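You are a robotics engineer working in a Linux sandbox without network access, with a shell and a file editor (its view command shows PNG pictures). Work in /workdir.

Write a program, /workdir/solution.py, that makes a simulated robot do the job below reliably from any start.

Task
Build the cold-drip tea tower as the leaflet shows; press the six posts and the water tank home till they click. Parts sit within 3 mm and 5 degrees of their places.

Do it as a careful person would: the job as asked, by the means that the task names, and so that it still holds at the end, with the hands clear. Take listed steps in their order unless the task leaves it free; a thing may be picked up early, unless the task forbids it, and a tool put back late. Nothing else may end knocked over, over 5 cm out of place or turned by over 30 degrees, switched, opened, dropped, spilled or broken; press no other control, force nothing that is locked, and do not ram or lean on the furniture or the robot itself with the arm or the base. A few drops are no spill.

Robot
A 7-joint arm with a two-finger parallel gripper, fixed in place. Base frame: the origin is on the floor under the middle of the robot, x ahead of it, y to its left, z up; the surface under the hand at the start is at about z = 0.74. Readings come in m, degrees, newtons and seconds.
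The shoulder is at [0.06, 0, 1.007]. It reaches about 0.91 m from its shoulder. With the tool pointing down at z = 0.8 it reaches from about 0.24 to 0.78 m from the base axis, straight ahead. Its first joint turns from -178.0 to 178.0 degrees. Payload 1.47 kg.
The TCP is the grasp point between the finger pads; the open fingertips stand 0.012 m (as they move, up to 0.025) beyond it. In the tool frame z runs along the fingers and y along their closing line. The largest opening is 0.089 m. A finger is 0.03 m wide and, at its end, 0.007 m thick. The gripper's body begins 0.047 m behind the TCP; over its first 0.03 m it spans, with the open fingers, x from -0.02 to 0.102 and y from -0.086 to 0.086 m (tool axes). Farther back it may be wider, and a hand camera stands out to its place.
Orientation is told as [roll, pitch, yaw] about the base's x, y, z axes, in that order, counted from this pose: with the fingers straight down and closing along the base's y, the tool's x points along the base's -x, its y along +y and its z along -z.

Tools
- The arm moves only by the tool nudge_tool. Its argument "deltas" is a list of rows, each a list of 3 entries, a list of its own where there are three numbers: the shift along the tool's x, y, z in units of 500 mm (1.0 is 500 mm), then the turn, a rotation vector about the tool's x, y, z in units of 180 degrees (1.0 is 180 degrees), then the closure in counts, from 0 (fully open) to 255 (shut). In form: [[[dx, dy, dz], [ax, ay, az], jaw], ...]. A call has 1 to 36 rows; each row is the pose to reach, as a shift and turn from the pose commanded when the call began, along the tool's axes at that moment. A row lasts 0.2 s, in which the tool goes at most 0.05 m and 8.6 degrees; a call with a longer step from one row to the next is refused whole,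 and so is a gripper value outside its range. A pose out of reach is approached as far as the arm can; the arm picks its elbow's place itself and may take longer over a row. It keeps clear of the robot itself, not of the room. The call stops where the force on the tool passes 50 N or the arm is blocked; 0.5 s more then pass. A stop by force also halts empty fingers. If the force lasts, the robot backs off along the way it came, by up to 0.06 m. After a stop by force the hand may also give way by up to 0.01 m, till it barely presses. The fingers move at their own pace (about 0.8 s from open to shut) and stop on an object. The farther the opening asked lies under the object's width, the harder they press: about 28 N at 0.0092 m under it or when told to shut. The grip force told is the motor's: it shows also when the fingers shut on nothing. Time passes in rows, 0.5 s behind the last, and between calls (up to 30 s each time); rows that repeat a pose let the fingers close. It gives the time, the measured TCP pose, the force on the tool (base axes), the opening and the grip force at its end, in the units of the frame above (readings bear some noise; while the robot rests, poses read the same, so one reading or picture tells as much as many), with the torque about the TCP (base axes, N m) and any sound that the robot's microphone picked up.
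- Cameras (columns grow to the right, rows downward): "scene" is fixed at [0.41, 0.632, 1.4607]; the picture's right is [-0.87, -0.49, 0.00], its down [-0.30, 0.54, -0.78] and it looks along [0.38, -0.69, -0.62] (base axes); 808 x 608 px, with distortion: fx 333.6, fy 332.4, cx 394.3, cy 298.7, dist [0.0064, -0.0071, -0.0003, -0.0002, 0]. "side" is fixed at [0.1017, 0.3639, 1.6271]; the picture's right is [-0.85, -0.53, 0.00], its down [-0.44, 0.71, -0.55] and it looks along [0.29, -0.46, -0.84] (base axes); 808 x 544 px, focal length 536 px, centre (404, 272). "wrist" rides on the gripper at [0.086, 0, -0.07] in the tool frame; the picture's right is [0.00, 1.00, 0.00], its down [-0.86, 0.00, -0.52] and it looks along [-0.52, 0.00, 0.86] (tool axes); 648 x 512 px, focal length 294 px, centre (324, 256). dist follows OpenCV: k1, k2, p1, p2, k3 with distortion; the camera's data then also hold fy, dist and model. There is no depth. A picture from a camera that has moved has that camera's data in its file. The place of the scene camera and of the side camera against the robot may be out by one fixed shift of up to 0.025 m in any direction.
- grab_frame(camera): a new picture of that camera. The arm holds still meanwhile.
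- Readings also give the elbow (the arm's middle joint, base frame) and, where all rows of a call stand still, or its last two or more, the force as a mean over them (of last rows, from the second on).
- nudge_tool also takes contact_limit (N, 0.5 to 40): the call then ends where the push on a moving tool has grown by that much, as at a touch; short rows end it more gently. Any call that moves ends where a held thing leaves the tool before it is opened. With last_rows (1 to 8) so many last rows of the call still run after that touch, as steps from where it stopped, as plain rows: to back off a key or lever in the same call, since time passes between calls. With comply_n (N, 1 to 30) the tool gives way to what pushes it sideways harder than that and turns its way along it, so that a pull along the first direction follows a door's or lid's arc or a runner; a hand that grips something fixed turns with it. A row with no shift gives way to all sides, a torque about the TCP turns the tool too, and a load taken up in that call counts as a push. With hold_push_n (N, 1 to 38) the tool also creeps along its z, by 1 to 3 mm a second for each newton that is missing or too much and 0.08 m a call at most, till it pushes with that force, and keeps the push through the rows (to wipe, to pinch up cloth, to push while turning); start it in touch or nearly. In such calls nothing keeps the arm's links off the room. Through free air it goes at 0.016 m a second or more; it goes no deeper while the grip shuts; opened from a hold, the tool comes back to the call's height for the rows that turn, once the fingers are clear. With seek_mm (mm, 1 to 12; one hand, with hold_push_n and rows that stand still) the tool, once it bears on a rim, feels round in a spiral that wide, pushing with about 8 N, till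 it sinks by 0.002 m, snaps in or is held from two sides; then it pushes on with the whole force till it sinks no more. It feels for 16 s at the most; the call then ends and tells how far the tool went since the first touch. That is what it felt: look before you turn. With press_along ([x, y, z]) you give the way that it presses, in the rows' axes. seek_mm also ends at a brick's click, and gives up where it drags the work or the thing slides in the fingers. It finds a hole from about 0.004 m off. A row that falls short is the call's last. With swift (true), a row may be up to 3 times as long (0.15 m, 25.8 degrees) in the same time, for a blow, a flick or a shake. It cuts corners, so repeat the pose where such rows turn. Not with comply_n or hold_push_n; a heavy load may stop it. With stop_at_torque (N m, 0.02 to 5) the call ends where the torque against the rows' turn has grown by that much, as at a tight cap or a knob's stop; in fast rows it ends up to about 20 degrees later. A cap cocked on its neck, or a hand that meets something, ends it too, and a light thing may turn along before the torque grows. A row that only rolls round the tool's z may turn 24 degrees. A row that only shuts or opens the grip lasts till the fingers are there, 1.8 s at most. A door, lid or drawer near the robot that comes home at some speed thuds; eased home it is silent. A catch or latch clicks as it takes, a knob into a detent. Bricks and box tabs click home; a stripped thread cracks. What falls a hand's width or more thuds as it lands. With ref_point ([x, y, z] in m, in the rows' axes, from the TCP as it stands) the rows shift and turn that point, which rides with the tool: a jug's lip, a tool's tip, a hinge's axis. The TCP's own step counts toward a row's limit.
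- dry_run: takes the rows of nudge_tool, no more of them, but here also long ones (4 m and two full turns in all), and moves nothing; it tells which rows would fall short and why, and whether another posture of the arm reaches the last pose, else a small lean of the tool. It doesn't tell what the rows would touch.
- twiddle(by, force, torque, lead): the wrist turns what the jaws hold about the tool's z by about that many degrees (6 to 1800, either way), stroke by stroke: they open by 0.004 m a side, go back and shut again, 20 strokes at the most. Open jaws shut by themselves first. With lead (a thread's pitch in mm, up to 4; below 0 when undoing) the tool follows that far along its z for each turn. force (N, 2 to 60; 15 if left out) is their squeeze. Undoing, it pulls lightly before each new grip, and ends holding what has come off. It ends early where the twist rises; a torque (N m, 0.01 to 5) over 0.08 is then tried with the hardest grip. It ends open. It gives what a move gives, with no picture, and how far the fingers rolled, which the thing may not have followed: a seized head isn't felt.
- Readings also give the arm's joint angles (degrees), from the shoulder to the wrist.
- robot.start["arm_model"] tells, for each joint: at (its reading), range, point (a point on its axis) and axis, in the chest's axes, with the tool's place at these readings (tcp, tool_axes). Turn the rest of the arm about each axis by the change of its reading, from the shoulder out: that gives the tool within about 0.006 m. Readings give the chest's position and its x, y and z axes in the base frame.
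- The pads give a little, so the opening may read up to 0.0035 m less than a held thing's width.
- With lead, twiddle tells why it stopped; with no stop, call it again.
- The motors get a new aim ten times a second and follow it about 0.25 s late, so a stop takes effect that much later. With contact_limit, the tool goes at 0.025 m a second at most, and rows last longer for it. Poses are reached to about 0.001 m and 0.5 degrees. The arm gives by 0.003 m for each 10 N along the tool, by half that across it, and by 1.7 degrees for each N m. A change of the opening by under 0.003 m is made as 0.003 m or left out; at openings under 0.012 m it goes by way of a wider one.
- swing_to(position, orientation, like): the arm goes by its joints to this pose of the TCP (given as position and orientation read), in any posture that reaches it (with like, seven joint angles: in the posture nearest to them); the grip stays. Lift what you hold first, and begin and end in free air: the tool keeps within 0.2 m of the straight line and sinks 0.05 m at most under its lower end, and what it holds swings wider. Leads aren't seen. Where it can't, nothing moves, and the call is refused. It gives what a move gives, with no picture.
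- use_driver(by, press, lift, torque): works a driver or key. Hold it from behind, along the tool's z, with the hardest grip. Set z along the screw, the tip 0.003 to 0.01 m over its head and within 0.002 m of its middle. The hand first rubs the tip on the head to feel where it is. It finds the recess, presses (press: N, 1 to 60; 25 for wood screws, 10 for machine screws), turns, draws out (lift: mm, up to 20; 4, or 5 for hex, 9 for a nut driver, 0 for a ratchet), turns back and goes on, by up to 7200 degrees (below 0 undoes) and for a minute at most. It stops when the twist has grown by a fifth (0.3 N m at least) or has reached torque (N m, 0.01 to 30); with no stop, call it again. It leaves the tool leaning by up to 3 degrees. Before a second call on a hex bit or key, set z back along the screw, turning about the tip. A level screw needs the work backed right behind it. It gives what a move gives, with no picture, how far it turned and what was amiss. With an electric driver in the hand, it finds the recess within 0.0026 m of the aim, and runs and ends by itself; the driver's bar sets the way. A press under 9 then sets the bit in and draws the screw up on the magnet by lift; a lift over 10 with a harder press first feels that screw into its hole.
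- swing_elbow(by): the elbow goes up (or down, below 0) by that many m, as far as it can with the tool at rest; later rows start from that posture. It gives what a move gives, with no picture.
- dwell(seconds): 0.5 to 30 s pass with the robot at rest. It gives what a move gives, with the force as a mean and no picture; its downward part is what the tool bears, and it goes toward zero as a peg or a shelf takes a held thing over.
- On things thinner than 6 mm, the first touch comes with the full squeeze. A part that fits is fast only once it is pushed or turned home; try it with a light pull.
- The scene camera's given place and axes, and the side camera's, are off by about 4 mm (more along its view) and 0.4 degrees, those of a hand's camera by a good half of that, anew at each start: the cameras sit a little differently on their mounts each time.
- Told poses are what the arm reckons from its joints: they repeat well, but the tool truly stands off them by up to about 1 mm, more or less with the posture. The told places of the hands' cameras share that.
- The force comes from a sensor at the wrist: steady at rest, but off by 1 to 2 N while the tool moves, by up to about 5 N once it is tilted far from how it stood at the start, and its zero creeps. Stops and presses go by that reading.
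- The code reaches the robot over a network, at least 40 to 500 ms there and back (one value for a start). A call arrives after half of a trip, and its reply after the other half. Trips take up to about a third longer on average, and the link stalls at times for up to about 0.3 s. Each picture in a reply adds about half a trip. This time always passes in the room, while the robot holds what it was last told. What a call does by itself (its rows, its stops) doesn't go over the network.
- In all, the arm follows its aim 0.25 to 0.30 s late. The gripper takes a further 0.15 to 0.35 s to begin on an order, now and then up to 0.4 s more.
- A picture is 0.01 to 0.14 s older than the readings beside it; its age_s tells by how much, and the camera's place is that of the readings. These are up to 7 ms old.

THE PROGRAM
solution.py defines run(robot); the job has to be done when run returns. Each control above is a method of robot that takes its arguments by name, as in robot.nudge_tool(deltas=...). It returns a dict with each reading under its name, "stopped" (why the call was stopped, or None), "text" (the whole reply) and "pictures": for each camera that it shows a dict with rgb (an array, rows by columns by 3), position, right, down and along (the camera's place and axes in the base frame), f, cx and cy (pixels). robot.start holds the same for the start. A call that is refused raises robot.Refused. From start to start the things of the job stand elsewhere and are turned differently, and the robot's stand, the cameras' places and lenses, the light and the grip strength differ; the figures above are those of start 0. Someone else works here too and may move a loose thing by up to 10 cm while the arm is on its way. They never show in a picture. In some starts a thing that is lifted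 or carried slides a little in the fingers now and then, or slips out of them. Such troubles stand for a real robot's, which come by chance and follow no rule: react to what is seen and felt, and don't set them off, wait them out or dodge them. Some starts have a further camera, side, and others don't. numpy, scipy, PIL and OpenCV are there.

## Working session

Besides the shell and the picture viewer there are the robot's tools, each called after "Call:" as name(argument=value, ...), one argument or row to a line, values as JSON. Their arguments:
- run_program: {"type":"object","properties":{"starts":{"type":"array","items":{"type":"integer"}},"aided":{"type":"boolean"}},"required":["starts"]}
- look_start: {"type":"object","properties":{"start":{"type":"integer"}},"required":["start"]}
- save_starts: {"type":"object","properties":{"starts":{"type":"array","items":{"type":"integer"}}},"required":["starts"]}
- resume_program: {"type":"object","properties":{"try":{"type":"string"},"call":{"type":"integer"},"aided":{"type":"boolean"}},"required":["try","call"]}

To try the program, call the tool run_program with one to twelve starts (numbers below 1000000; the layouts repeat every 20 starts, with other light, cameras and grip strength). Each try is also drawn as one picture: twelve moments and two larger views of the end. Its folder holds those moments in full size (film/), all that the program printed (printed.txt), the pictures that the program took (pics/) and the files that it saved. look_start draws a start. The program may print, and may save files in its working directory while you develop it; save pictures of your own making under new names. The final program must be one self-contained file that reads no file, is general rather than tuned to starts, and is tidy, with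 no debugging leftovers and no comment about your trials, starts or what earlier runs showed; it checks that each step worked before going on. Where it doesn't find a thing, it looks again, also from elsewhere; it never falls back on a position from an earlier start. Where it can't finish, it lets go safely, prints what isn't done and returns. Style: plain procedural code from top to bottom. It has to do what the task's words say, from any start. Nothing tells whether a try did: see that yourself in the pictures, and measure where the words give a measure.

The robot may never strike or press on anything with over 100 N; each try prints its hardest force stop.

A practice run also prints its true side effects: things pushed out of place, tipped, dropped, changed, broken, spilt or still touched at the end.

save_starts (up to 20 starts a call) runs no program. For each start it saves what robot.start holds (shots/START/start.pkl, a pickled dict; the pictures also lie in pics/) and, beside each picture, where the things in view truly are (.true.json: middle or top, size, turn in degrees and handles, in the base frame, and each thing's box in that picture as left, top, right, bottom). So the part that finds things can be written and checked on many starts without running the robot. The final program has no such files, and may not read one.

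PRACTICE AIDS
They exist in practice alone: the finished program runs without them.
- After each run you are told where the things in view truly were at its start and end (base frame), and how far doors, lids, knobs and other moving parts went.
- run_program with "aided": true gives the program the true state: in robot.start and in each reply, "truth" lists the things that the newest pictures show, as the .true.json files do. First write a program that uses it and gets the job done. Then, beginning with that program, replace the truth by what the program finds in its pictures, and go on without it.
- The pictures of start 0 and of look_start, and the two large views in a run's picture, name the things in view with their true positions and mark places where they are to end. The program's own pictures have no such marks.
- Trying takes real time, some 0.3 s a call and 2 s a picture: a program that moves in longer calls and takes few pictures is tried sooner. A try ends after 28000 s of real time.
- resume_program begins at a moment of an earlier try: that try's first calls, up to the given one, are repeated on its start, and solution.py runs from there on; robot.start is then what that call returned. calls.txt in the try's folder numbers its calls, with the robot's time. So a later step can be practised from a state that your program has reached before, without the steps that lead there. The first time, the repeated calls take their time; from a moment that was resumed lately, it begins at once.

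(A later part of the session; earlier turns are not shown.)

```bash
cd /workdir && grep -v "^ *[0-9]* *tower\|push\|approach \[[0-9.]*\] \|inspect thi\|#[0-9]* nudge_tool stop: stopped in row" runs/019_start99/log.txt | cut -c1-190 | sed -n 1,60p
```

```text
 278 inspect tank 0.49->0.46 moved 0.5 tilt 90 [593.  -6. 769.] [33, 34] ERR [-0.4  0.6  0.4] tilt 90/90
 295 inspect amber glass 0.50->0.55 moved 0.9 tilt 0 [607. 337. 780.] [35, 36] ERR [ 0.1 -0.7 -0.2] tilt 0/0
 314 inspect carafe 0.38->0.42 moved 0.5 tilt 0 [285. 275. 773.] [37, 38] ERR [ 0.5 -0.3  0.6] tilt 0/0
 316 stock table 739.9 [ 1.7  0.  -4.2  0.1  0.  -0.2] foot 0.60 large 0.67 small 0.67 lid 0.66 thick 0.53 thick 0.51 thick 0.55 thin  0.51 thin  0.47 thin  0.50 infus 0.62 nozzl 0.68 tank 0
 316 == carafe (call 131)
 323 inspect carafe 0.42->0.43 moved 0.3 tilt 0 [285. 274. 773.] [39, 40] ERR [ 0.3 -0.5  0.6] tilt 0/0
 325 plan carafe cost 1.0 tilt 0 open 75 [ 51.  -1.   0. 152.  -0.  29.  21.] 
 332   approach [20  6  0] False off [ 0.3 -0.1  0.4] 0.1 F [0.2, -0.1, 0.1]
 337  took: v41 fit 0.50/0.48 shift [-0.3 -0.1 -0.3] w 51.7
 343 DROP carafe [404.5 378.4 887. ]
 346 PRINT Trying again: the carafe slipped out of the fingers.
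 346 == carafe (call 158)
 355 inspect carafe 0.43->0.18 moved 98.8 tilt 0 [434. 397. 795.] [42, 43] ERR [0.8 0.  0.2] tilt 0/0
 416  find_tower [  -0.1    0.1    0.    -0.     0.  -119.9]
 552 inspect tank 0.50->0.46 moved 0.2 tilt 90 [593.  -5. 770.] [76, 77] ERR [-0.4  0.9  1. ] tilt 90/90
 569 inspect amber glass 0.51->0.56 moved 0.5 tilt 0 [607. 337. 780.] [78, 79] ERR [ 0.3 -0.6  0. ] tilt 0/0
 593 inspect carafe 0.21->0.20 moved 42.1 tilt 139 [442. 694. 787.] [80, 81] ERR [  6.9 295.2 -19.4] tilt 139/0
 602 inspect carafe 0.21->0.23 moved 25.9 tilt 18 [719. 404. 779.] [82, 83] ERR [285.4   8.5 -15.7] tilt 18/0
 611 inspect carafe 0.19->0.23 moved 43.8 tilt 170 [ 980. -164.  802.] [84, 85] ERR [ 547.4 -557.3   -5.7] tilt 170/0
 622 inspect carafe 0.18->0.20 moved 15.2 tilt 105 [ 879. -264.  770.] [86, 87] ERR [ 442.8 -652.4  -33. ] tilt 105/0
 624 stock table 739.9 [ 1.7  0.  -4.2  0.1  0.  -0.2] foot 0.60 large 0.67 small 0.67 lid 0.68 thick 0.52 thick 0.53 thick 0.53 thin  0.56 thin  0.57 thin  0.51 infus 0.61 nozzl 0.67 tank 0
 638 inspect carafe 0.23->0.21 moved 15.1 tilt 62 [720. 419. 782.] [88, 89] ERR [288.8  19.2 -16.1] tilt 62/0
 639 plan carafe cost 4.4 tilt 15 open 75 [ 19.  62.   5.  66.  76.  45. -17.] 
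 651   approach [20  6  0] False off [-0.5  0.6  0. ] 0.4 F [-0.1, -1.7, 1.5]
 656 PRINT Trying again: the fingers did not close on the carafe.
 656 == carafe (call 352)
 670 inspect carafe 0.21->0.21 moved 17.1 tilt 8 [734. 427. 777.] [91, 92] ERR [301.5  32.4 -17.6] tilt 8/0
 730  find_tower [   0.1   -0.     0.1    0.    -0.  -120. ]
 845 inspect tank 0.50->0.45 moved 0.2 tilt 90 [593.  -5. 770.] [125, 126] ERR [-0.5  0.9  0.7] tilt 90/90
 859 inspect amber glass 0.52->0.59 moved 0.4 tilt 0 [607. 337. 780.] [127, 128] ERR [ 0.3 -0.9  0.4] tilt 0/0
 879 inspect carafe 0.20->0.23 moved 30.0 tilt 119 [746. 442. 783.] [129, 130] ERR [310.1  43.3 -21.5] tilt 119/0
 893 inspect carafe 0.17->0.16 moved 23.2 tilt 95 [454. 681. 766.] [131, 132] ERR [ 15.7 286.3 -35.3] tilt 95/0
 897 stock table 739.9 [ 1.7  0.  -4.2  0.1  0.  -0.2] foot 0.60 large 0.67 small 0.67 lid 0.67 thick 0.53 thick 0.51 thick 0.51 thin  0.55 thin  0.51 thin  0.55 infus 0.62 nozzl 0.67 tank 0
 908 inspect carafe 0.23->0.24 moved 21.4 tilt 21 [741. 422. 788.] [133, 134] ERR [308.7  25.3  -6.3] tilt 21/0
 909 plan carafe cost 5.6 tilt 15 open 75 [31. 72.  0. 37.  3. 53. 64.] 
 917   approach [20  6  0] True off [-8.3 -6.4 33.6] 0.2 F [0.5, 0.0, -0.2]
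 919 PRINT Trying again: the hand met something on its way to the carafe.
 972  find_tower [ 0.   0.  -0.1 -0.   0.  -0. ]
1092 inspect tank 0.50->0.46 moved 0.4 tilt 90 [593.  -5. 770.] [168, 169] ERR [-0.5  1.1  0.6] tilt 90/90
1110 inspect amber glass 0.50->0.61 moved 0.2 tilt 0 [607. 337. 781.] [170, 171] ERR [ 0.4 -0.9  0.5] tilt 0/0
1131 inspect carafe 0.20->0.20 moved 39.7 tilt 85 [758. 419. 771.] [172, 173] ERR [321.2  30.2 -29.8] tilt 85/0
1142 inspect carafe 0.20->0.20 moved 36.4 tilt 161 [424. 679. 789.] [174, 175] ERR [ -7.9 282.8 -18.5] tilt 161/0
1144 stock table 739.9 [ 1.7  0.  -4.2  0.1  0.  -0.2] foot 0.60 large 0.67 small 0.67 lid 0.67 thick 0.52 thick 0.51 thick 0.53 thin  0.56 thin  0.52 thin  0.51 infus 0.62 nozzl 0.68 tank 0
1144 == carafe (call 665)
1156 inspect large shelf 0.67->0.69 moved 0.3 tilt 0 [365. 669. 748.] [176, 177] ERR [ 27.5 -14.    0.6] tilt 0/0
1168 plan large shelf cost 9.6 tilt 0 open 50 [66. 57.  0. 63. -0. 60.  1.] ('REST', array([211.8, 632. , 739.9]), np.float64(0.0036237034220402906))
1179   approach [20  6  0] False off [-0.2  0.1 -0.6] 0.3 F [0.3, -0.2, 0.1]
1186  took: v178 fit 0.88/0.86 shift [-0.2 -0.2  0.1] w 28.1
1193   carried, off [ 5.  0. -8. -0.  5.  0. -3.]
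1195   carried, off [ 5.  0. -7.  0.  6. -0. -3.]
1197  grip v179 fits [8.  8.  4.7 3.9 3.4] change [ 0.7 -0.2  0.3] [ 0.   0.  -0.2] ERR [-25.7 -15.6  -0.1] tilt 0/0
1209   approach [  8   2  -4 -10] True off [0.8 0.1 0.1] 0.1 F [0.4, -0.1, 0.0]
1211 == carafe (call 704)
1214    TRUTH moved large oak shelf [221. 648. 793.] [221. 647. 747.]
1224 inspect carafe 0.20->0.18 moved 121.6 tilt 96 [440. 798. 768.] [180, 181] ERR [  7.3 410.1 -33.7] tilt 96/0
1281  find_tower [ 0.2 -0.   0.1  0.  -0.   0. ]
1410 inspect tank 0.50->0.45 moved 0.3 tilt 90 [593.  -6. 770.] [214, 215] ERR [-0.6  0.7  0.7] tilt 90/90
1426 inspect amber glass 0.52->0.58 moved 0.7 tilt 0 [608. 337. 780.] [216, 217] ERR [ 0.5 -1.   0. ] tilt 0/0
1448 inspect carafe 0.21->0.21 moved 56.0 tilt 8 [739. 427. 773.] [218, 219] ERR [307.5  32.3 -21.2] tilt 8/0
1457 inspect carafe 0.19->0.18 moved 58.1 tilt 94 [605. 208. 774.] [220, 221] ERR [ 179.8 -185.2  -27.9] tilt 94/0
```

```bash
cd /workdir && grep -h "left the tool" runs/019*/log.txt | cut -c1-200; grep -v "^ *[0-9]* *tower\|push\|approach \[[0-9.]*\] \|inspect thin\|#[0-9]* nudge_tool stop: stopped in row\|carried\|swung\| grip v" runs/019_start84/log.txt | cut -c1-190 | awk '/== carafe/{p=1} p' | sed -n 1,175p
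```

```text
 291 == carafe (call 105)
 299 inspect carafe 0.49->0.52 moved 0.3 tilt 0 [286. 297. 772.] [33, 34] ERR [-0.8  0.5 -0.1] tilt 0/0
 300 plan carafe cost 1.0 tilt 0 open 75 [ 53.   2.  -0. 149.   0.  29. -22.] 
 307   approach [20  6  0] False off [ 0.5 -0.  -0.5] 0.0 F [-0.2, 0.0, -0.1]
 312  took: v35 fit 0.66/0.60 shift [-0.1 -0.3 -0.1] w 52.8
 315 DROP carafe [323.  311.9 877. ]
 316    #129 nudge_tool stop: None | heard thud F [-0.2, -0.1, 0.0] w 0.058
 317 PRINT Trying again: the carafe slipped out of the fingers.
 317 == carafe (call 131)
 320    TRUTH moved small carafe [287. 297. 779.] [354. 259. 766.]
 323 inspect carafe 0.52->0.56 moved 60.8 tilt 90 [347. 256. 766.] [36, 37] ERR [-0.6  0.1  0.1] tilt 90/90
 325 plan carafe cost 5.7 tilt 45 open 75 [  40.   41.    0.   95.    2.   91. -157.] 
 334   approach [20  6  0] False off [ 0.7 -0.3 -0.4] 0.7 F [-0.2, -0.1, -0.2]
 340  took: v38 fit 0.53/0.53 shift [ 0.5 -0.4 -0.1] w 52.0
 362   approach [ 8.   5.   2.5 -2.  -7. ] True off [ 0.1 -0.2  0.6] 0.1 F [0.3, -0.9, 0.8]
 365    TRUTH moved small carafe [476. 331. 807.] [476. 331. 794.]
 365  seat True True fits 0.58 0.58 [ 0.6 -0.2  0.5  0.1 -0.   0. ] ERR [-0.1 -0.5  0.4] tilt 0/0
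 365 == thick post (call 176)
 369 plan thick post cost 2.1 tilt 15 open 43 [ 70.   8.  -0. 127. -14.  56. -41.] 
 377 inspect thick post 0.57->0.58 moved 1.0 tilt 0 [244. 381. 806.] [42, 43] ERR [-1.  -0.1  0.5] tilt 0/0
 380 plan thick post cost 2.1 tilt 15 open 43 [ 58.   2.   0. 136.  22.  44.  72.] 
 388   approach [20  6  0] False off [ 0.4 -0.2 -0.4] 0.2 F [-0.1, 0.0, 0.1]
 394  took: v44 fit 0.86/0.85 shift [-0.7  0.5  0.1] w 20.8
 398 DROP thick post [468.7 396.2 856.5]
 402 PRINT Trying again: the thick post slipped out of the fingers.
 402 == thick post (call 202)
 411 inspect thick post 0.58->0.55 moved 37.8 tilt 0 [480. 391. 821.] [45, 46] ERR [-0.9  0.9  0.4] tilt 0/0
 414 plan thick post cost 2.0 tilt 15 open 43 [ 47.  35.  -0.  85. -11.  72. -39.] 
 421   approach [20  6  0] False off [0.1 0.4 0.7] 0.1 F [0.0, 0.2, -0.2]
 426  took: v47 fit 0.81/0.83 shift [ 0.1 -0.8 -0. ] w 20.8
 444   approach [11.2  8.2  4.1 -2.  -7. ] True off [ 0.2 -0.2 10.3] 0.1 F [-0.2, 0.4, 0.0]
 449    #240 nudge_tool stop: None | heard snap F [-6.8, -5.1, 18.8] w 0.0208
 453  seat True True fits 0.71 0.71 [ 0.5  0.4 -0.4 -0.   0.7  0. ] ERR [-0.5 -0.6  0.3] tilt 1/0
 453 == thick post (call 245)
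 457 plan thick post cost 1.8 tilt 15 open 43 [ 75.  14.  -0. 119. -12.  58. -38.] 
 464 inspect thick post 0.59->0.60 moved 0.4 tilt 0 [220. 427. 806.] [51, 52] ERR [-0.8 -0.1  0.3] tilt 0/0
 467 plan thick post cost 1.8 tilt 15 open 43 [ 75.  14.  -0. 119. -12.  58. -38.] 
 474   approach [20  6  0] False off [-0.7  0.2  0.7] 0.3 F [-0.1, 0.1, -0.1]
 479  took: v53 fit 0.80/0.84 shift [ 0.2  0.1 -0. ] w 20.8
 480 DROP thick post [293.2 411.4 846.8]
 482 PRINT Trying again: the thick post slipped out of the fingers.
 482 == thick post (call 269)
 488 plan thick post cost 1.9 tilt 15 open 43 [ 61.  21.  -0. 109.  -0.  64.  -3.] 
 493 inspect thick post 0.60->0.63 moved 10.7 tilt 0 [302. 406. 799.] [54, 55] ERR [-1.6  0.1  0.8] tilt 0/0
 497 plan thick post cost 2.1 tilt 15 open 43 [ 60.  21.  -0. 109.  -1.  65.  -3.] 
 505   approach [20  6  0] False off [-0.5 -0.3  0.4] 0.5 F [0.1, -0.2, -0.2]
 511  took: v56 fit 0.76/0.81 shift [-0.  -0.  -0.1] w 20.8
 530   approach [11.2  8.2  4.1 -2.  -7. ] True off [0.4 0.1 0.5] 0.1 F [-0.3, -0.5, 0.4]
 531    #310 nudge_tool stop: None | heard snap F [-5.2, -7.1, 17.8] w 0.0208
 538  seat True True fits 0.78 0.77 [ 0.3  0.2 -0.3  0.2  0.2  0. ] ERR [-1.4  0.5  0.4] tilt 0/0
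 538 == thick post (call 315)
 541 plan thick post cost 1.5 tilt 15 open 43 [ 69.  21.   0. 108.  11.  63.  34.] 
 549 inspect thick post 0.56->0.58 moved 0.3 tilt 0 [196. 474. 806.] [60, 61] ERR [-1.7  0.6  0.7] tilt 0/0
 552 plan thick post cost 1.5 tilt 15 open 43 [ 69.  21.   0. 108.  11.  63.  34.] 
 557   approach [20  6  0] False off [-0.  -0.3  0.6] 0.0 F [0.1, -0.2, -0.4]
 562  took: v62 fit 0.89/0.83 shift [-0.  -0.1 -0.1] w 20.8
 566 DROP thick post [336.8 413.3 983.2]
 567    #339 nudge_tool stop: None | heard thud F [-0.1, -0.1, -0.6] w 0.0264
 568 PRINT Trying again: the thick post slipped out of the fingers.
 568 == thick post (call 341)
 575 inspect thick post 0.58->0.42 moved 112.8 tilt 87 [421. 471. 750.] [63, 64] ERR [-3.9  1.2 -1. ] tilt 87/90
 576 plan thick post cost 11.9 tilt 75 open 43 [  47.   47.    0.   81.   10.   61. -139.] 
 584   approach [20  6  0] False off [-0.5 -0.4  0. ] 0.6 F [-0.2, -0.1, -0.4]
 589  took: v65 fit 0.74/0.64 shift [ 1.7 -0.5 -0. ] w 20.8
 616   approach [11.2  8.2  4.1 -2.  -7. ] True off [ 0.9 -1.3  9.6] 0.4 F [-0.4, -0.8, -0.1]
 639    #387 nudge_tool stop: None | heard snap F [-4.7, 6.3, 35.4] w 0.0208
 644    TRUTH moved tower foot [477. 331. 751.] [482. 325. 751.]
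 644    TRUTH moved small carafe [476. 331. 794.] [482. 326. 794.]
 644  seat True True fits 0.91 0.91 [-0.   0.1  0.6  0.1  0.3 -0. ] ERR [-1.2  1.3  1.3] tilt 0/0
 652 inspect large shelf 0.67->0.69 moved 1.3 tilt 0 [341. 521. 747.] [69, 70] ERR [ 6.5 30.   0.4] tilt 0/0
 653 FLIP 125 3.8848431589635415
 662   approach [20  6  0] False off [ 0.2 -0.2 -0.3] 0.3 F [0.0, -0.4, -0.5]
 668  took: v71 fit 0.94/0.92 shift [-0.6  0.3  0.4] w 28.0
 700   approach [  8   2  -4 -10] True off [-0.1  0.5 -0.7] 0.2 F [-0.7, -0.4, -0.7]
 701 == large shelf (call 437)
 707    TRUTH moved large oak shelf [336. 520. 822.] [317. 521. 747.]
 713 inspect large shelf 0.69->0.67 moved 44.8 tilt 180 [306. 536. 747.] [73, 74] ERR [-2.2 30.2  0.1] tilt 180/180
 724 plan large shelf cost 25.0 tilt 150 open 50 [ 81.  33.  -2. 110. -47.  40. -65.] ('REST', array([332. , 528.9, 787.1]), np.float64(75.00000003070473))
 734   approach [20  6  0] False off [ 0.  -0.   0.1] 0.5 F [-0.2, 0.1, -0.6]
 741  took: v75 fit 0.88/0.94 shift [ 1.  -0.3 -0.1] w 28.0
 765   approach [  8   2  -4 -10] True off [ 0.4 -0.4  0.1] 0.4 F [-0.3, -0.4, 0.1]
 767 == large shelf (call 478)
 770    TRUTH moved large oak shelf [318. 539. 825.] [318. 517. 747.]
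 779 inspect large shelf 0.67->0.72 moved 50.5 tilt 0 [331. 508. 747.] [77, 78] ERR [28.2 -0.7  0.5] tilt 0/0
 779 plan large shelf cost 1.7 tilt 0 open 50 [59. 42.  0. 90.  0. 48. 31.] 
 786   approach [20  6  0] False off [-0.  -0.4  0.3] 0.0 F [-0.4, -0.2, -0.7]
 792  took: v79 fit 0.93/0.93 shift [ 0.1 -0.1  0.1] w 28.0
 834   approach [14.2 11.2  5.6 -2.  -7. ] True off [ 0.2  0.1 -1.3] 0.1 F [-0.3, -0.3, -0.4]
 839  seat True True fits 0.82 0.83 [-0.4  0.3 -0.4 -0.   0.2  0. ] ERR [27.9  6.1 -0.5] tilt 0/0
 839 == amber glass (call 530)
 849 inspect amber glass 0.64->0.64 moved 1.0 tilt 0 [697. 271. 780.] [83, 84] ERR [-1.2  1.2 -0.3] tilt 0/0
 852 plan amber glass cost 1.4 tilt 0 open 74 [23. 56.  0. 58.  0. 65.  8.] 
 861   approach [20  6  0] False off [0.  0.2 0.6] 0.4 F [-0.4, -0.1, -0.7]
 867  took: v85 fit 0.78/0.70 shift [ 0.2 -0.1 -0.1] w 52.0
 870 DROP amber glass [669.2 261.2 926.1]
 871    #556 nudge_tool stop: None | heard thud F [-0.8, -0.1, -1.1] w 0.0572
 873 PRINT Trying again: the amber glass slipped out of the fingers.
 873 == amber glass (call 558)
 876    TRUTH moved amber brewing glass [698. 270. 775.] [644. 404. 775.]
 882 inspect amber glass 0.64->0.48 moved 152.5 tilt 180 [641. 411. 766.] [86, 87] ERR [-3.3  6.5 -4. ] tilt 180/180
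 896 plan amber glass cost 19.3 tilt 135 open 74 [  24.   46.    7.   92.   73.   28. -111.] ('REST', array([294.7, 516.1, 765.9]), np.float64(89.99999999999999))
 904 PRINT Trying again: the amber glass is no longer where it was.
 904 == amber glass (call 574)
 911 inspect amber glass 0.48->0.45 moved 5.8 tilt 180 [642. 405. 769.] [89, 90] ERR [-1.7  1.3 -1.1] tilt 180/180
 918 plan amber glass cost 18.9 tilt 120 open 74 [ 13.  72.   2.  61. -97. -48.  57.] ('REST', array([294.7, 516.1, 765.9]), np.float64(89.99999999999999))
 929   approach [20  6  0] False off [ 0.8 -0.2  0.1] 0.5 F [-0.8, -0.3, -0.7]
 936  took: v91 fit 0.74/0.68 shift [ 0.3 -0.3 -0.1] w 51.6
 942    REFUSED swing_to it found no way there; nothing moved [  16.   32.   -4.   58. -122.  -66.  105.] [ 28.  29.  -1.  59. -72. -11. 100.] [ 680.  450. 1370.]
 944    REFUSED swing_to it found no way there; nothing moved [ 22.  31.  -3.  58. -97. -38. 103.] [ 28.  29.  -1.  59. -72. -11. 100.] [ 680.  450. 1370.]
 969   approach [  8   2  -4 -10] True off [ 0.4  0.5 -0. ] 0.3 F [-0.7, -0.3, -0.6]
 971 == amber glass (call 624)
 973    TRUTH moved amber brewing glass [265. 533. 811.] [265. 532. 766.]
 976 inspect amber glass 0.45->0.62 moved 1.9 tilt 89 [260. 535. 765.] [93, 94] ERR [-1.1  0.3 -0.7] tilt 89/90
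 979 plan amber glass cost 4.8 tilt 30 open 74 [ 92.  60.  -2.  69. -46.  90. 138.] 
 989   approach [20  6  0] False off [0.3 0.5 0.5] 0.1 F [-1.2, 0.0, -0.7]
 995  took: v95 fit 0.61/0.62 shift [ 0.6  0.1 -0.3] w 52.0
1027   approach [23.2 20.2 10.1 -2.  -7. ] True off [ 0.5 -0.3 -0.5] 0.3 F [-1.0, -0.4, 0.2]
1031  seat True True fits 0.57 0.57 [ 1.   0.1 -0.8 -0.   0.1  0. ] ERR [-2.1  2.3 -0.5] tilt 0/0
1031 == infuser (call 671)
1040 inspect infuser 0.72->0.67 moved 0.5 tilt 0 [832.  53. 763.] [99, 100] ERR [-0.9  1.7  0.6] tilt 0/0
1043 plan infuser cost 4.2 tilt 30 open 76 [ -4.  68.   2.  46.  30.  56. 102.] 
1052   approach [20  6  0] False off [0.2 0.7 0.7] 0.1 F [-0.9, -0.2, -0.7]
1056  took: v101 fit 0.82/0.79 shift [ 0.7 -0.2  0. ] w 53.6
1085   approach [36.4 33.4 16.7 -2.  -7. ] True off [ 0.3  0.3 -1. ] 0.5 F [-0.6, -0.4, 0.0]
1089  seat True True fits 0.77 0.77 [ 0.1 -0.1 -0.8  0.1  0.1  0. ] ERR [-1.2  1.4 -0.4] tilt 0/0
1096 inspect dish 0.84->0.82 moved 0.6 tilt 0 [404.  59. 748.] [105, 106] ERR [-1.7  0.3  0.5] tilt 0/0
1098 FLIP 125 inf
1100 FLIP 115 inf
1101 FLIP 105 3.274389737212708
1110   approach [20  6  0] False off [0.  0.5 0.6] 0.2 F [-0.6, -0.3, -0.6]
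1115  took: v107 fit 0.60/0.83 shift [0.  0.3 0.3] w 52.8
1140   approach [  8   2  -4 -10] True off [-0.2 -0.4 -0.4] 0.4 F [-0.9, -0.4, -0.3]
1142 == dish (call 762)
1147    TRUTH moved drip dish [332. 392. 813.] [353. 428. 748.]
1154 inspect dish 0.82->0.87 moved 46.1 tilt 0 [352. 428. 748.] [109, 110] ERR [-1.1  0.1  0.2] tilt 0/0
1157 plan dish cost 3.1 tilt 0 open 76 [ 56.  26.  -0. 117.   0.  36. -34.] 
1165   approach [20  6  0] False off [-0.2  0.4 -0.2] 0.1 F [-0.5, -0.1, -0.5]
1171  took: v111 fit 0.89/0.88 shift [0.2 0.2 0.1] w 53.6
1200   approach [ 8.3  5.3  2.6 -2.  -7. ] True off [ 0.   0.3 -0.3] 0.4 F [-0.3, 0.0, -0.3]
1205  seat True True fits 0.76 0.76 [ 0.2 -0.4 -0.1  0.1 -0.4  0. ] ERR [-0.6  0.5 -0.2] tilt 0/0
1205 == thin post (call 815)
1209 plan thin post cost 3.8 tilt 0 open 37 [ 69.  -5.  -0. 146.   0.  39. -51.] 
1220 plan thin post cost 3.8 tilt 0 open 37 [ 69.  -4.  -0. 146.   0.  38. -51.] 
1227   approach [20  6  0] False off [-0.2 -0.6 -0.5] 0.1 F [-0.5, -0.3, -0.7]
1234  took: v117 fit 0.81/0.87 shift [ 0.1 -0.3 -0. ] w 14.8
1261   approach [11.6  8.6  4.3 -2.  -7. ] True off [ 0.  -0.1  1.2] 0.3 F [-0.5, -0.3, 0.1]
1265    #855 nudge_tool stop: None | heard snap F [-5.8, -4.8, 19.8] w 0.0148
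1272  seat True True fits 0.54 0.56 [ 0.3  0.3 -0.4  0.1 -0.1  0. ] ERR [-1.5  0.1  0.5] tilt 0/0
1272 == thin post (call 860)
1276 plan thin post cost 3.0 tilt 15 open 37 [ 80.  10.  -0. 127. -12.  55. -33.] 
1288 plan thin post cost 3.0 tilt 15 open 37 [ 80.  10.  -0. 127. -12.  55. -33.] 
1296   approach [20  6  0] False off [ 0.3 -0.2  1.1] 0.4 F [-0.6, -0.2, -0.7]
1300  took: v123 fit 0.82/0.86 shift [ 0.1 -0.3  0. ] w 14.8
1326   approach [11.6  8.6  4.3 -2.  -7. ] True off [0.3 0.  0.6] 0.2 F [-0.9, -0.4, -0.2]
1329    #900 nudge_tool stop: None | heard snap F [-7.3, -7.4, 19.8] w 0.0148
1338  seat True True fits 0.74 0.73 [ 0.5 -0.  -1.1  0.   0.4 -0. ] ERR [-0.6  0.4 -0.2] tilt 0/0
1338 == thin post (call 905)
1351 plan thin post cost 2.9 tilt 15 open 37 [ 79.  19.   0. 114.   1.  63.   3.] 
1360   approach [20  6  0] False off [ 0.5 -0.4  0.6] 0.4 F [-0.4, -0.3, -0.8]
1365  took: v129 fit 0.83/0.86 shift [ 0.   0.3 -0.1] w 14.8
1396   approach [11.6  8.6  4.3 -2.  -7. ] True off [ 0.2 -0.1  0.6] 0.3 F [-0.9, -0.4, -0.1]
1398    #949 nudge_tool stop: None | heard snap F [-7.1, -4.6, 18.9] w 0.0152
1404  seat True True fits 0.66 0.66 [ 0.5  0.3 -0.5  0.3 -0.2  0. ] ERR [-1.4  0.9  0.4] tilt 0/0
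1404 == small shelf (call 954)
1405 plan small shelf cost 1.3 tilt 0 open 50 [ -4.  27.   0. 116.  -0.  37.  21.] 
1410 inspect small shelf 0.71->0.70 moved 0.5 tilt 0 [541. -18. 748.] [133, 134] ERR [ 7.4 19.5  0.5] tilt 0/0
1411 plan small shelf cost 1.3 tilt 0 open 50 [ -4.  27.   0. 116.  -0.  37.  21.] 
1416   approach [20  6  0] False off [-0.9 -0.5  0.3] 0.4 F [-0.7, -0.4, -1.0]
1422  took: v135 fit 0.92/0.92 shift [-0.2  0.2  0.1] w 28.0
1454   approach [14.2 11.2  5.6 -2.  -7. ] True off [ 0.4  0.3 -1.2] 0.1 F [-0.8, -0.6, 0.0]
1458  seat True True fits 0.86 0.86 [ 0.3  0.6 -0.6 -0.1  0.1  0. ] ERR [ 5.7 18.9 -0.4] tilt 0/0
1458 == nozzle (call 1003)
1466 inspect nozzle 0.64->0.71 moved 0.6 tilt 90 [735. 150. 755.] [139, 140] ERR [-0.6  0.5 -0.3] tilt 90/90
1475 plan nozzle cost 13.2 tilt 90 open 40 [ 19.  50.  -2.  81. -29.  37. -16.] 
1482   approach [20  6  0] False off [-0.7 -0.3  0.2] 0.4 F [-0.9, -0.4, -1.0]
```

```bash
cd /workdir; ls; wc -l src/*; cat build.sh; cat drops.txt; cat src/a_head.py src/b_arm.py src/c_shapes.py
```

```text
a.py
a2.py
a3.py
a4.py
a5.py
a6.py
base.py
build.sh
cal4.pkl
cg0.pkl
cg1.pkl
col.pkl
crops.py
dev.py
drops.txt
exp_assemble0.py
found20.pkl
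found21.pkl
found22.pkl
found23.pkl
found24.pkl
found25.pkl
found26.pkl
found27.pkl
found28.pkl
found29.pkl
found30.pkl
found31.pkl
found32.pkl
found33.pkl
found34.pkl
found35.pkl
found36.pkl
found37.pkl
found38.pkl
found39.pkl
g.py
geo.py
gt.pkl
hand.pkl
hand.py
hand2.pkl
m1.py
m2.py
m3.py
main.py
meas.py
mont.py
o1.txt
o2.txt
p4.pkl
pics
resume.txt
runs
seat.pkl
shots
show.py
solution.py
src
src_v18
start0
t1.py
t2.py
t3.py
t4.py
t5.py
t6.py
t7.py
t8.py
tab.py
u1.py
u2.py
u3.py
u4.py
u5.py
v
   85 src/a_head.py
   73 src/b_arm.py
  191 src/c_shapes.py
  129 src/d_sight.py
  235 src/e_find.py
   85 src/f_room.py
  203 src/g_move.py
  144 src/h_locate.py
  122 src/i_plan.py
  291 src/j_work.py
   38 src/x_collect.py
   22 src/x_swing.py
   84 src/z_debug.py
   44 src/z_drop.py
   23 src/z_test.py
 1769 total
cd /workdir; cat src/[a-w]_*.py $1 > solution.py; python -m pyflakes solution.py 2>/dev/null; python -c "exec(open('solution.py').read())"
dict(drop={'thick post':.6,'thin post':.6,'carafe':.7,'amber glass':.7,'infuser':.7,'nozzle':.8,'tank':.7,'small shelf':.7},flip={'dish':(125,115,105),'lid':(140,125,115,105),'large shelf':(125,115,105)})
"""Builds the cold-drip tea tower.

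Lengths are in mm, angles in degrees, and poses are 4x4 matrices in the base frame.
"""
import warnings
from contextlib import suppress
from types import SimpleNamespace

import cv2
import numpy as np
from scipy import ndimage
from scipy.spatial import cKDTree
from scipy.spatial.transform import Rotation

warnings.filterwarnings("ignore", "Gimbal lock")  # any of the equal sets of angles will do

S = SimpleNamespace()  # what is known about the robot and the bench; run() fills it in


class Trouble(Exception):
    """A step did not work as intended."""


# ---------------------------------------------------------------- poses

UP = np.array([0.0, 0.0, 1.0])
HAND_DOWN = np.diag([-1.0, 1.0, -1.0, 1.0])


def pose(at=(0, 0, 0), turn=(0, 0, 0)):
    """Pose(s) from a place and a rotation vector."""
    at, turn = np.broadcast_arrays(np.array(at, float), np.array(turn, float))
    T = np.zeros(at.shape[:-1] + (4, 4))
    T[..., :3, :3] = Rotation.from_rotvec(np.radians(turn).reshape(-1, 3)).as_matrix().reshape(at.shape + (3,))
    T[..., :3, 3] = at
    T[..., 3, 3] = 1
    return T


def spin(angle):
    return pose(turn=np.multiply.outer(angle, UP))


def pitch(angle):
    return pose(turn=np.multiply.outer(angle, (0, 1, 0)))


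def inv(T):
    return np.linalg.inv(T)


def apply(T, points):
    return points @ np.swapaxes(T[..., :3, :3], -1, -2) + T[..., None, :3, 3]


def turn_of(T):
    """Rotation vector(s) of pose(s)."""
    vectors = Rotation.from_matrix(T[..., :3, :3].reshape(-1, 3, 3)).as_rotvec()
    return np.degrees(vectors).reshape(T.shape[:-2] + (3,))


def dot(a, b):
    return np.einsum("...i,...i", a, b)


def norm(vectors):
    return np.sqrt(dot(vectors, vectors))


def unit(vectors):
    return vectors / (norm(vectors)[..., None] + 1e-9)


def angle_between(a, b):
    return np.degrees(np.arccos(np.clip(dot(unit(a), unit(b)), -1, 1)))


def heading(angle):
    """Level unit vector(s)."""
    angle = np.radians(angle)
    return np.stack([np.cos(angle), np.sin(angle), 0 * angle], -1)


def bearing(vectors):
    return np.degrees(np.arctan2(vectors[..., 1], vectors[..., 0]))


# ---------------------------------------------------------------- the arm

WRIST_CAMERA = pose((86, 0, -70.3)) @ pitch(-31.13) @ spin(90)
FULL_OPENING = 89.0


def learn_arm(start):
    model = start["arm_model"]
    S.zero = np.array(model["at"])
    S.limits = np.array(model["range"]) + (4, -4)
    S.limits[3, 0] = 32  # keeps the elbow bent
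    chest = 1000 * np.array(start["chest position"])
    S.pivots = 1000 * np.array(model["point"]) + chest
    S.axes = unit(np.array(model["axis"]))
    S.twists = np.zeros((7, 4, 4))
    S.twists[:, :3, :3] = np.cross(np.eye(3), S.axes[:, None])
    S.twists[:, :3, 3] = np.cross(S.pivots, S.axes)
    S.tool_at_zero = pose(1000 * np.array(model["tcp"]) + chest)
    S.tool_at_zero[:3, :3] = Rotation.from_matrix(np.array(model["tool_axes"]).T).as_matrix()
    S.shoulder = S.pivots[1]


def forward(q):
    """Tool pose, joint places and joint axes for joint angles of any leading shape."""
    angles = np.radians(q - S.zero)[..., None, None]
    turns = np.eye(4) + np.sin(angles) * S.twists + (1 - np.cos(angles)) * (S.twists @ S.twists)
    for j in range(1, 7):
        turns[..., j, :, :] = turns[..., j - 1, :, :] @ turns[..., j, :, :]
    pivots = (turns[..., :3, :3] @ S.pivots[..., None])[..., 0] + turns[..., :3, 3]
    axes = (turns[..., :3, :3] @ S.axes[..., None])[..., 0]
    return turns[..., 6, :, :] @ S.tool_at_zero, pivots, axes


def solve_from(targets, q):
    """Joint angles near q for each target, and whether they reach it."""
    q = np.array(np.broadcast_to(q, (len(targets), 7)), float)
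    ease = np.array([1, 1, 0.3, 1, 1, 1, 1])
    missing = np.arange(len(q))
    for _ in range(40):
        tool, pivots, axes = forward(q[missing])
        turn = np.radians(turn_of(targets[missing] @ inv(tool)))
        error = np.hstack([targets[missing, :3, 3] - tool[:, :3, 3], 300 * turn])
        J = np.concatenate([np.cross(axes, tool[:, None, :3, 3] - pivots), 300 * axes], 2) * ease[:, None]
        step = ease * (J @ np.linalg.solve(np.swapaxes(J, 1, 2) @ J + 100 * np.eye(6), error[..., None]))[..., 0]
        step /= np.maximum(1, np.abs(step).max(1, keepdims=True) / 0.4)
        q[missing] = np.clip(q[missing] + np.degrees(step), *S.limits.T)
        missing = missing[norm(error) > 0.5]
        if not len(missing):
            break
    return q, ~np.isin(np.arange(len(q)), missing)


def strain(q):
    """How awkward a posture is: twisted, stretched out, folded up, or with a straight wrist."""
    twist = (q[..., 2] / 90) ** 2 + (q[..., 4] / 120) ** 2 + (q[..., 6] / 150) ** 6
    elbow = (np.maximum(0, np.abs(q[..., 3] - 100) - 50) / 20) ** 2
    return twist + elbow + (np.maximum(0, 20 - np.abs(q[..., 5])) / 10) ** 2


def solve(targets):
    """The easiest posture for each target, and its strain (infinite where there is none)."""
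    count = len(targets)
    seeds = np.tile([0.0, 10, 0, 100, 0, 60, 0], (3, count, 1))
    seeds[2, :, 5] = -30
    seeds[..., 0] = bearing(targets[:, :3, 3] - 200 * targets[:, :3, 2] - S.shoulder)
    for k, seed in enumerate(seeds):
        roll = bearing((inv(forward(seed)[0]) @ targets)[:, :3, 0])
        seed[:, 6] = np.clip(roll - 360 * np.sign(roll) * (k == 1), -160, 160)
    q, reached = solve_from(np.tile(targets, (3, 1, 1)), seeds.reshape(-1, 7))
    cost = np.where(reached, strain(q), np.inf).reshape(3, count)
    return q.reshape(3, count, 7)[cost.argmin(0), np.arange(count)], cost.min(0)


# ---------------------------------------------------------------- the parts' shapes

# Turned parts: corners (radius, height) from the bottom up and back to the axis,
# and one letter per stretch between them for what it is made of.
SKINS = dict(o="oak", w="walnut", b="brass", a="amber", s="steel", u="blue", k="cork", h="white", d="dark", g="glass")
OUTLINES = {
    "foot": ([(0, 0), (86, 0), (86, 22), (27.4, 22), (27.4, 15), (0, 15)], "ooooo"),
    "carafe": ([(0, 0), (26.5, 0), (26.5, 45), (19.7, 61.5), (19.8, 72), (21, 78), (0, 78)], "gggkg-"),
    "thick post": ([(0, 0), (5.2, 0), (6, 3), (6, 10.2), (10.1, 10.2), (10.35, 13), (10.35, 105), (10.1, 108.2),
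                    (3.4, 108.3), (3.4, 118.3), (1.8, 122), (0, 122)], "ooowwwwwbbb"),
    "thin post": ([(0, 0), (3.7, 0), (4.5, 3), (4.5, 10.2), (7.1, 10.2), (7.35, 13), (7.35, 89), (7.1, 92.2),
                   (3.4, 92.3), (3.4, 102.3), (1.8, 106), (0, 106)], "ooowwwwwbbb"),
    "amber glass": ([(0, 0), (13.8, 0), (13.8, 22.4), (26, 22.4), (26, 70), (23.2, 70), (23.2, 26.4), (11.6, 26), (0, 26)],
                    "-aaaaaa-"),
    "infuser": ([(0, 0), (22.5, 0), (22.5, 35), (27, 35), (27, 47), (24.5, 47), (24.3, 38), (20.4, 38), (20.4, 3), (0, 3)],
                "sssssssss"),
    "dish": ([(0, 0), (2.5, 0), (23.7, 0), (23.7, 7.5), (26.9, 7.5), (26.8, 16.8), (2.5, 8), (0, 8)], "duuuuud"),
    "nozzle": ([(0, 0), (3, 0), (7, 9), (7, 21), (14.9, 21), (14.9, 42), (8.35, 42), (8.35, 28), (0, 28)], "bbbbbbbb"),
    "tank": ([(0, 0), (7.9, 0), (7.9, 12.5), (29, 21.8), (29.2, 63.8), (29.2, 70), (26.2, 70), (26.2, 23.2),
              (0, 14)], "ggggh---"),
    "lid": ([(0, 0), (25.3, 0), (25.3, 7.5), (29.4, 7.5), (29.4, 11.3), (7.3, 13), (8.8, 24.5), (7.5, 27), (0, 27)],
            "wwwwwbbb"),
    "knob": ([(0, 21), (4.7, 21), (4.7, 27), (0, 27)], "ddd"),
}
KNOB_POSE = pose((0, 0, 27)) @ pitch(90)  # on the nozzle
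# Shelves: radius of the hub, and distance to the middle of an arm's round end.
SHELVES = {"large shelf": (33, 70), "small shelf": (26, 47)}
SHELF_HEIGHT, ARM_RADIUS = 15.0, 14.0
# Holes: distance from the axis, radius and the heights at which they show.
HOLES = {
    "foot": [(68, 6.35, [22])],
    "large shelf": [(0, 14.85, [0, 15]), (46, 4.8, [15]), (68, 4.2, [0, 15])],
    "small shelf": [(0, 7.85, [0, 15]), (46, 4.25, [0, 15])],
}
CLEAR = ("carafe", "tank")
KEYED = (*HOLES, "nozzle")  # the parts that are not alike all round
FIELD_STEP, FIELD_MARGIN = 0.25, 25


def revolve(rows, count):
    """Copies of samples (each a few vectors) spread round the z axis."""
    rows = np.array(rows, float)
    turns = spin(np.arange(count) * 360 / count)[:, None, :3, :3]
    return (rows @ np.swapaxes(turns, -1, -2)).reshape(-1, *rows.shape[1:])


def lathe(corners, skins):
    """Samples and distance function of a turned piece.

    An edge sample is a point, the edge's direction and the normals of the two faces that meet there;
    only where the surface is smooth, and shows as an outline, are these two nearly equal.
    A face sample is a point, its normal, and comes with a skin.
    """
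    corners = np.insert(np.array(corners, float), 1, 0, axis=1)
    ways = unit(np.diff(corners, axis=0))
    normals = np.cross((0, 1, 0), ways)
    edges, faces, face_skins = [], [], []
    for k, skin in enumerate(skins):
        start, end = corners[k:k + 2]
        if k and (skin != skins[k - 1] or ways[k] @ ways[k - 1] < 0.9):
            count = 48 if skins[k - 1:k + 1].count("d") == 1 else int(np.clip(1.6 * start[0], 12, 72))
            edges.append(revolve([[start, (0, 1, 0), normals[k - 1], normals[k] / 2]], count))
        count = int(np.ceil(norm(end - start) / 4))
        for point in start + (end - start) * (np.arange(count)[:, None] + 0.5) / count:
            if skin != "-":
                faces.append(revolve([[point, normals[k]]], int(np.ceil(1.5 * point[0])) + 2))
                face_skins += [skin] * len(faces[-1])
                if abs(ways[k, 2]) > 0.3:
                    edges.append(revolve([[point, ways[k], *apply(spin(np.array([2.5, -2.5])), normals[k:k + 1])[:, 0]]], 72))
    low = -corners[:, 0].max() - FIELD_MARGIN, -FIELD_MARGIN
    size = np.array([-2 * low[0], corners[:, 2].max() + 2 * FIELD_MARGIN]) / FIELD_STEP
    section = np.vstack([corners[:, ::2], corners[::-1, ::2] * (-1, 1)])
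    solid = cv2.fillPoly(np.zeros(size[::-1].astype(int), np.uint8), [np.int32(np.round((section - low) / FIELD_STEP))], 1)
    field = FIELD_STEP * (cv2.distanceTransform(1 - solid, cv2.DIST_L2, 0) - cv2.distanceTransform(solid, cv2.DIST_L2, 0))

    def distance(points):
        cells = (np.stack([norm(points[..., :2]), points[..., 2]], -1) - low) / FIELD_STEP
        inner = np.clip(cells, 0, size - 2)
        return pick_pixels(field, inner) + FIELD_STEP * norm(cells - inner)

    return np.vstack(edges), np.vstack(faces), face_skins, distance


def shelf(hub, reach):
    """Samples and distance function of a three-armed shelf."""
    def flat_distance(points):
        radius = np.hypot(points[..., 0], points[..., 1])
        arm = radius[..., None] * heading((bearing(points) + 60) % 120 - 60)
        return np.minimum(radius - hub, np.hypot(np.maximum(arm[..., 0] - reach, 0), arm[..., 1]) - ARM_RADIUS)

    def distance(points):
        both = np.stack([flat_distance(points), np.abs(points[..., 2] - SHELF_HEIGHT / 2) - SHELF_HEIGHT / 2], -1)
        return norm(np.maximum(both, 0)) + np.minimum(both.max(-1), 0)

    rim = [(hub * way, way) for way in heading(np.arange(4.0, 120, 8))]
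    rim += [((reach, 0, 0) + ARM_RADIUS * way, way) for way in heading(np.arange(-90.0, 91, 18))]
    rim += [((x, side * ARM_RADIUS, 0), (0, side, 0)) for x in range(reach - 4, 0, -4) for side in (1, -1)]
    rim = revolve(rim, 3)
    points, out = rim[flat_distance(rim[:, 0]) > -0.01].transpose(1, 0, 2)
    grid = np.mgrid[-90:90:4, -90:90:4, :1].reshape(3, -1).T
    grid = grid[flat_distance(grid) < -1]
    edges, faces = [], []
    for height, way in ((0, -UP), (SHELF_HEIGHT, UP)):
        edges.append(np.stack([points + height * UP, np.cross(UP, out), out, way + 0 * out], 1))
        faces.append(np.stack([grid + height * UP, way + 0 * grid], 1))
        faces.append(np.stack([points + height * UP - 2 * way, out], 1))
    faces = np.vstack(faces)
    return np.vstack(edges), faces, ["o"] * len(faces), distance


def make_shape(kind):
    edges, faces, skins, distance = shelf(*SHELVES[kind]) if kind in SHELVES else lathe(*OUTLINES[kind])
    skins = np.array(skins)
    for offset, radius, heights in HOLES.get(kind, []):
        for height in heights:
            ring = revolve([[(radius, 0, height), (0, 1, 0), UP if height else -UP, (-1, 0, 0)]], 24)
            ring[:, 0, 0] += offset
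            edges = np.vstack([edges, revolve(ring, 3 if offset else 1)])
        for way in heading(np.array([0.0, 120, 240])):
            skins[norm((faces[:, 0] - offset * way)[:, :2]) < radius] = "d" if offset else "g"
    if kind == "nozzle":
        knob_edges, knob_faces, knob_skins, knob_distance = lathe(*OUTLINES["knob"])
        body_distance = distance
        edges = np.vstack([edges, carry(KNOB_POSE, knob_edges)])
        faces = np.vstack([faces, carry(KNOB_POSE, knob_faces)])
        skins = np.append(skins, knob_skins)

        def distance(points):
            return np.minimum(body_distance(points), knob_distance(apply(inv(KNOB_POSE), points)))

    middle = UP * faces[:, 0, 2].mean()
    chance = np.random.default_rng(0)
    order = chance.permutation(len(faces))
    return SimpleNamespace(edges=chance.permutation(edges), faces=faces[order], distance=distance, middle=middle,
                           skins=np.array([list(SKINS).index(s) for s in skins[order]]),
                           radius=norm(edges[:, 0] - middle).max())


def carry(T, samples):
    """Samples (a point and some directions each) moved by a pose."""
    moved = samples @ T[:3, :3].T
    moved[:, 0] += T[:3, 3]
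    return moved


SHAPES = {kind: make_shape(kind) for kind in (*OUTLINES, *SHELVES)}


def make_part(kind, T):
    """A part; once it is built in, its place is its pose in the foot's frame."""
    return SimpleNamespace(kind=kind, shape=SHAPES[kind], pose=T, place=None, score=0.0)


def middle_of(part):
    return apply(part.pose, part.shape.middle[None])[0]


def surface_of(part, count=None):
    return apply(part.pose, part.shape.faces[:count, 0])


def distance_to(parts, points, limit=5.0):
    """Distance from points to the nearest of the parts, up to a limit."""
    nearest = np.full(points.shape[:-1], limit)
    for part in parts:
        near = norm(points - middle_of(part)) < part.shape.radius + limit
        if near.any():
            nearest[near] = np.minimum(nearest[near], part.shape.distance(apply(inv(part.pose), points[near])))
    return nearest


def fingertip(opening):
    """How far the fingertips stand beyond the TCP."""
    return np.sqrt(55.0 ** 2 - (opening / 2 - 9.0) ** 2) - 30.0


def hand_balls(opening):
    """The hand as balls (x, y, z, radius) in the tool frame, for one opening or for each of several."""
    if np.ndim(opening):
        openings, which = np.unique(opening, return_inverse=True)
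        return np.array([hand_balls(one) for one in openings])[which]
    y, z = opening / 2, fingertip(opening)
    half = [(x, y + out, z - back, 2) for x in np.linspace(-13, 13, 5) for out in (2, 5.5) for back in (2, 7)]
    half += [(x, y + out, z - back, 4) for x in (-11, -4, 4, 11) for out in (4, 12) for back in (13, 21, 29, 37, 45)]
    half += [(0, y + 11, z - 52, 12), (0, y + 21, z - 61, 12), (0, y + 32, z - 72, 12), (0, (y + 30) / 2, (z - 110) / 2, 12)]
    half += [(3.5, out, height, 24) for out in (10, 30) for height in (-68, -95, -125)]
    half += [(97, 9, -82, 19)]
    whole = [(-42, 0, -100, 24), (55, 0, -110, 12), (75, 0, -98, 12), (0, 0, -165, 40), (0, -38, -168, 18), (0, 0, -205, 40)]
    return np.vstack([half, np.multiply(half, (1, -1, 1, 1)), whole])
```

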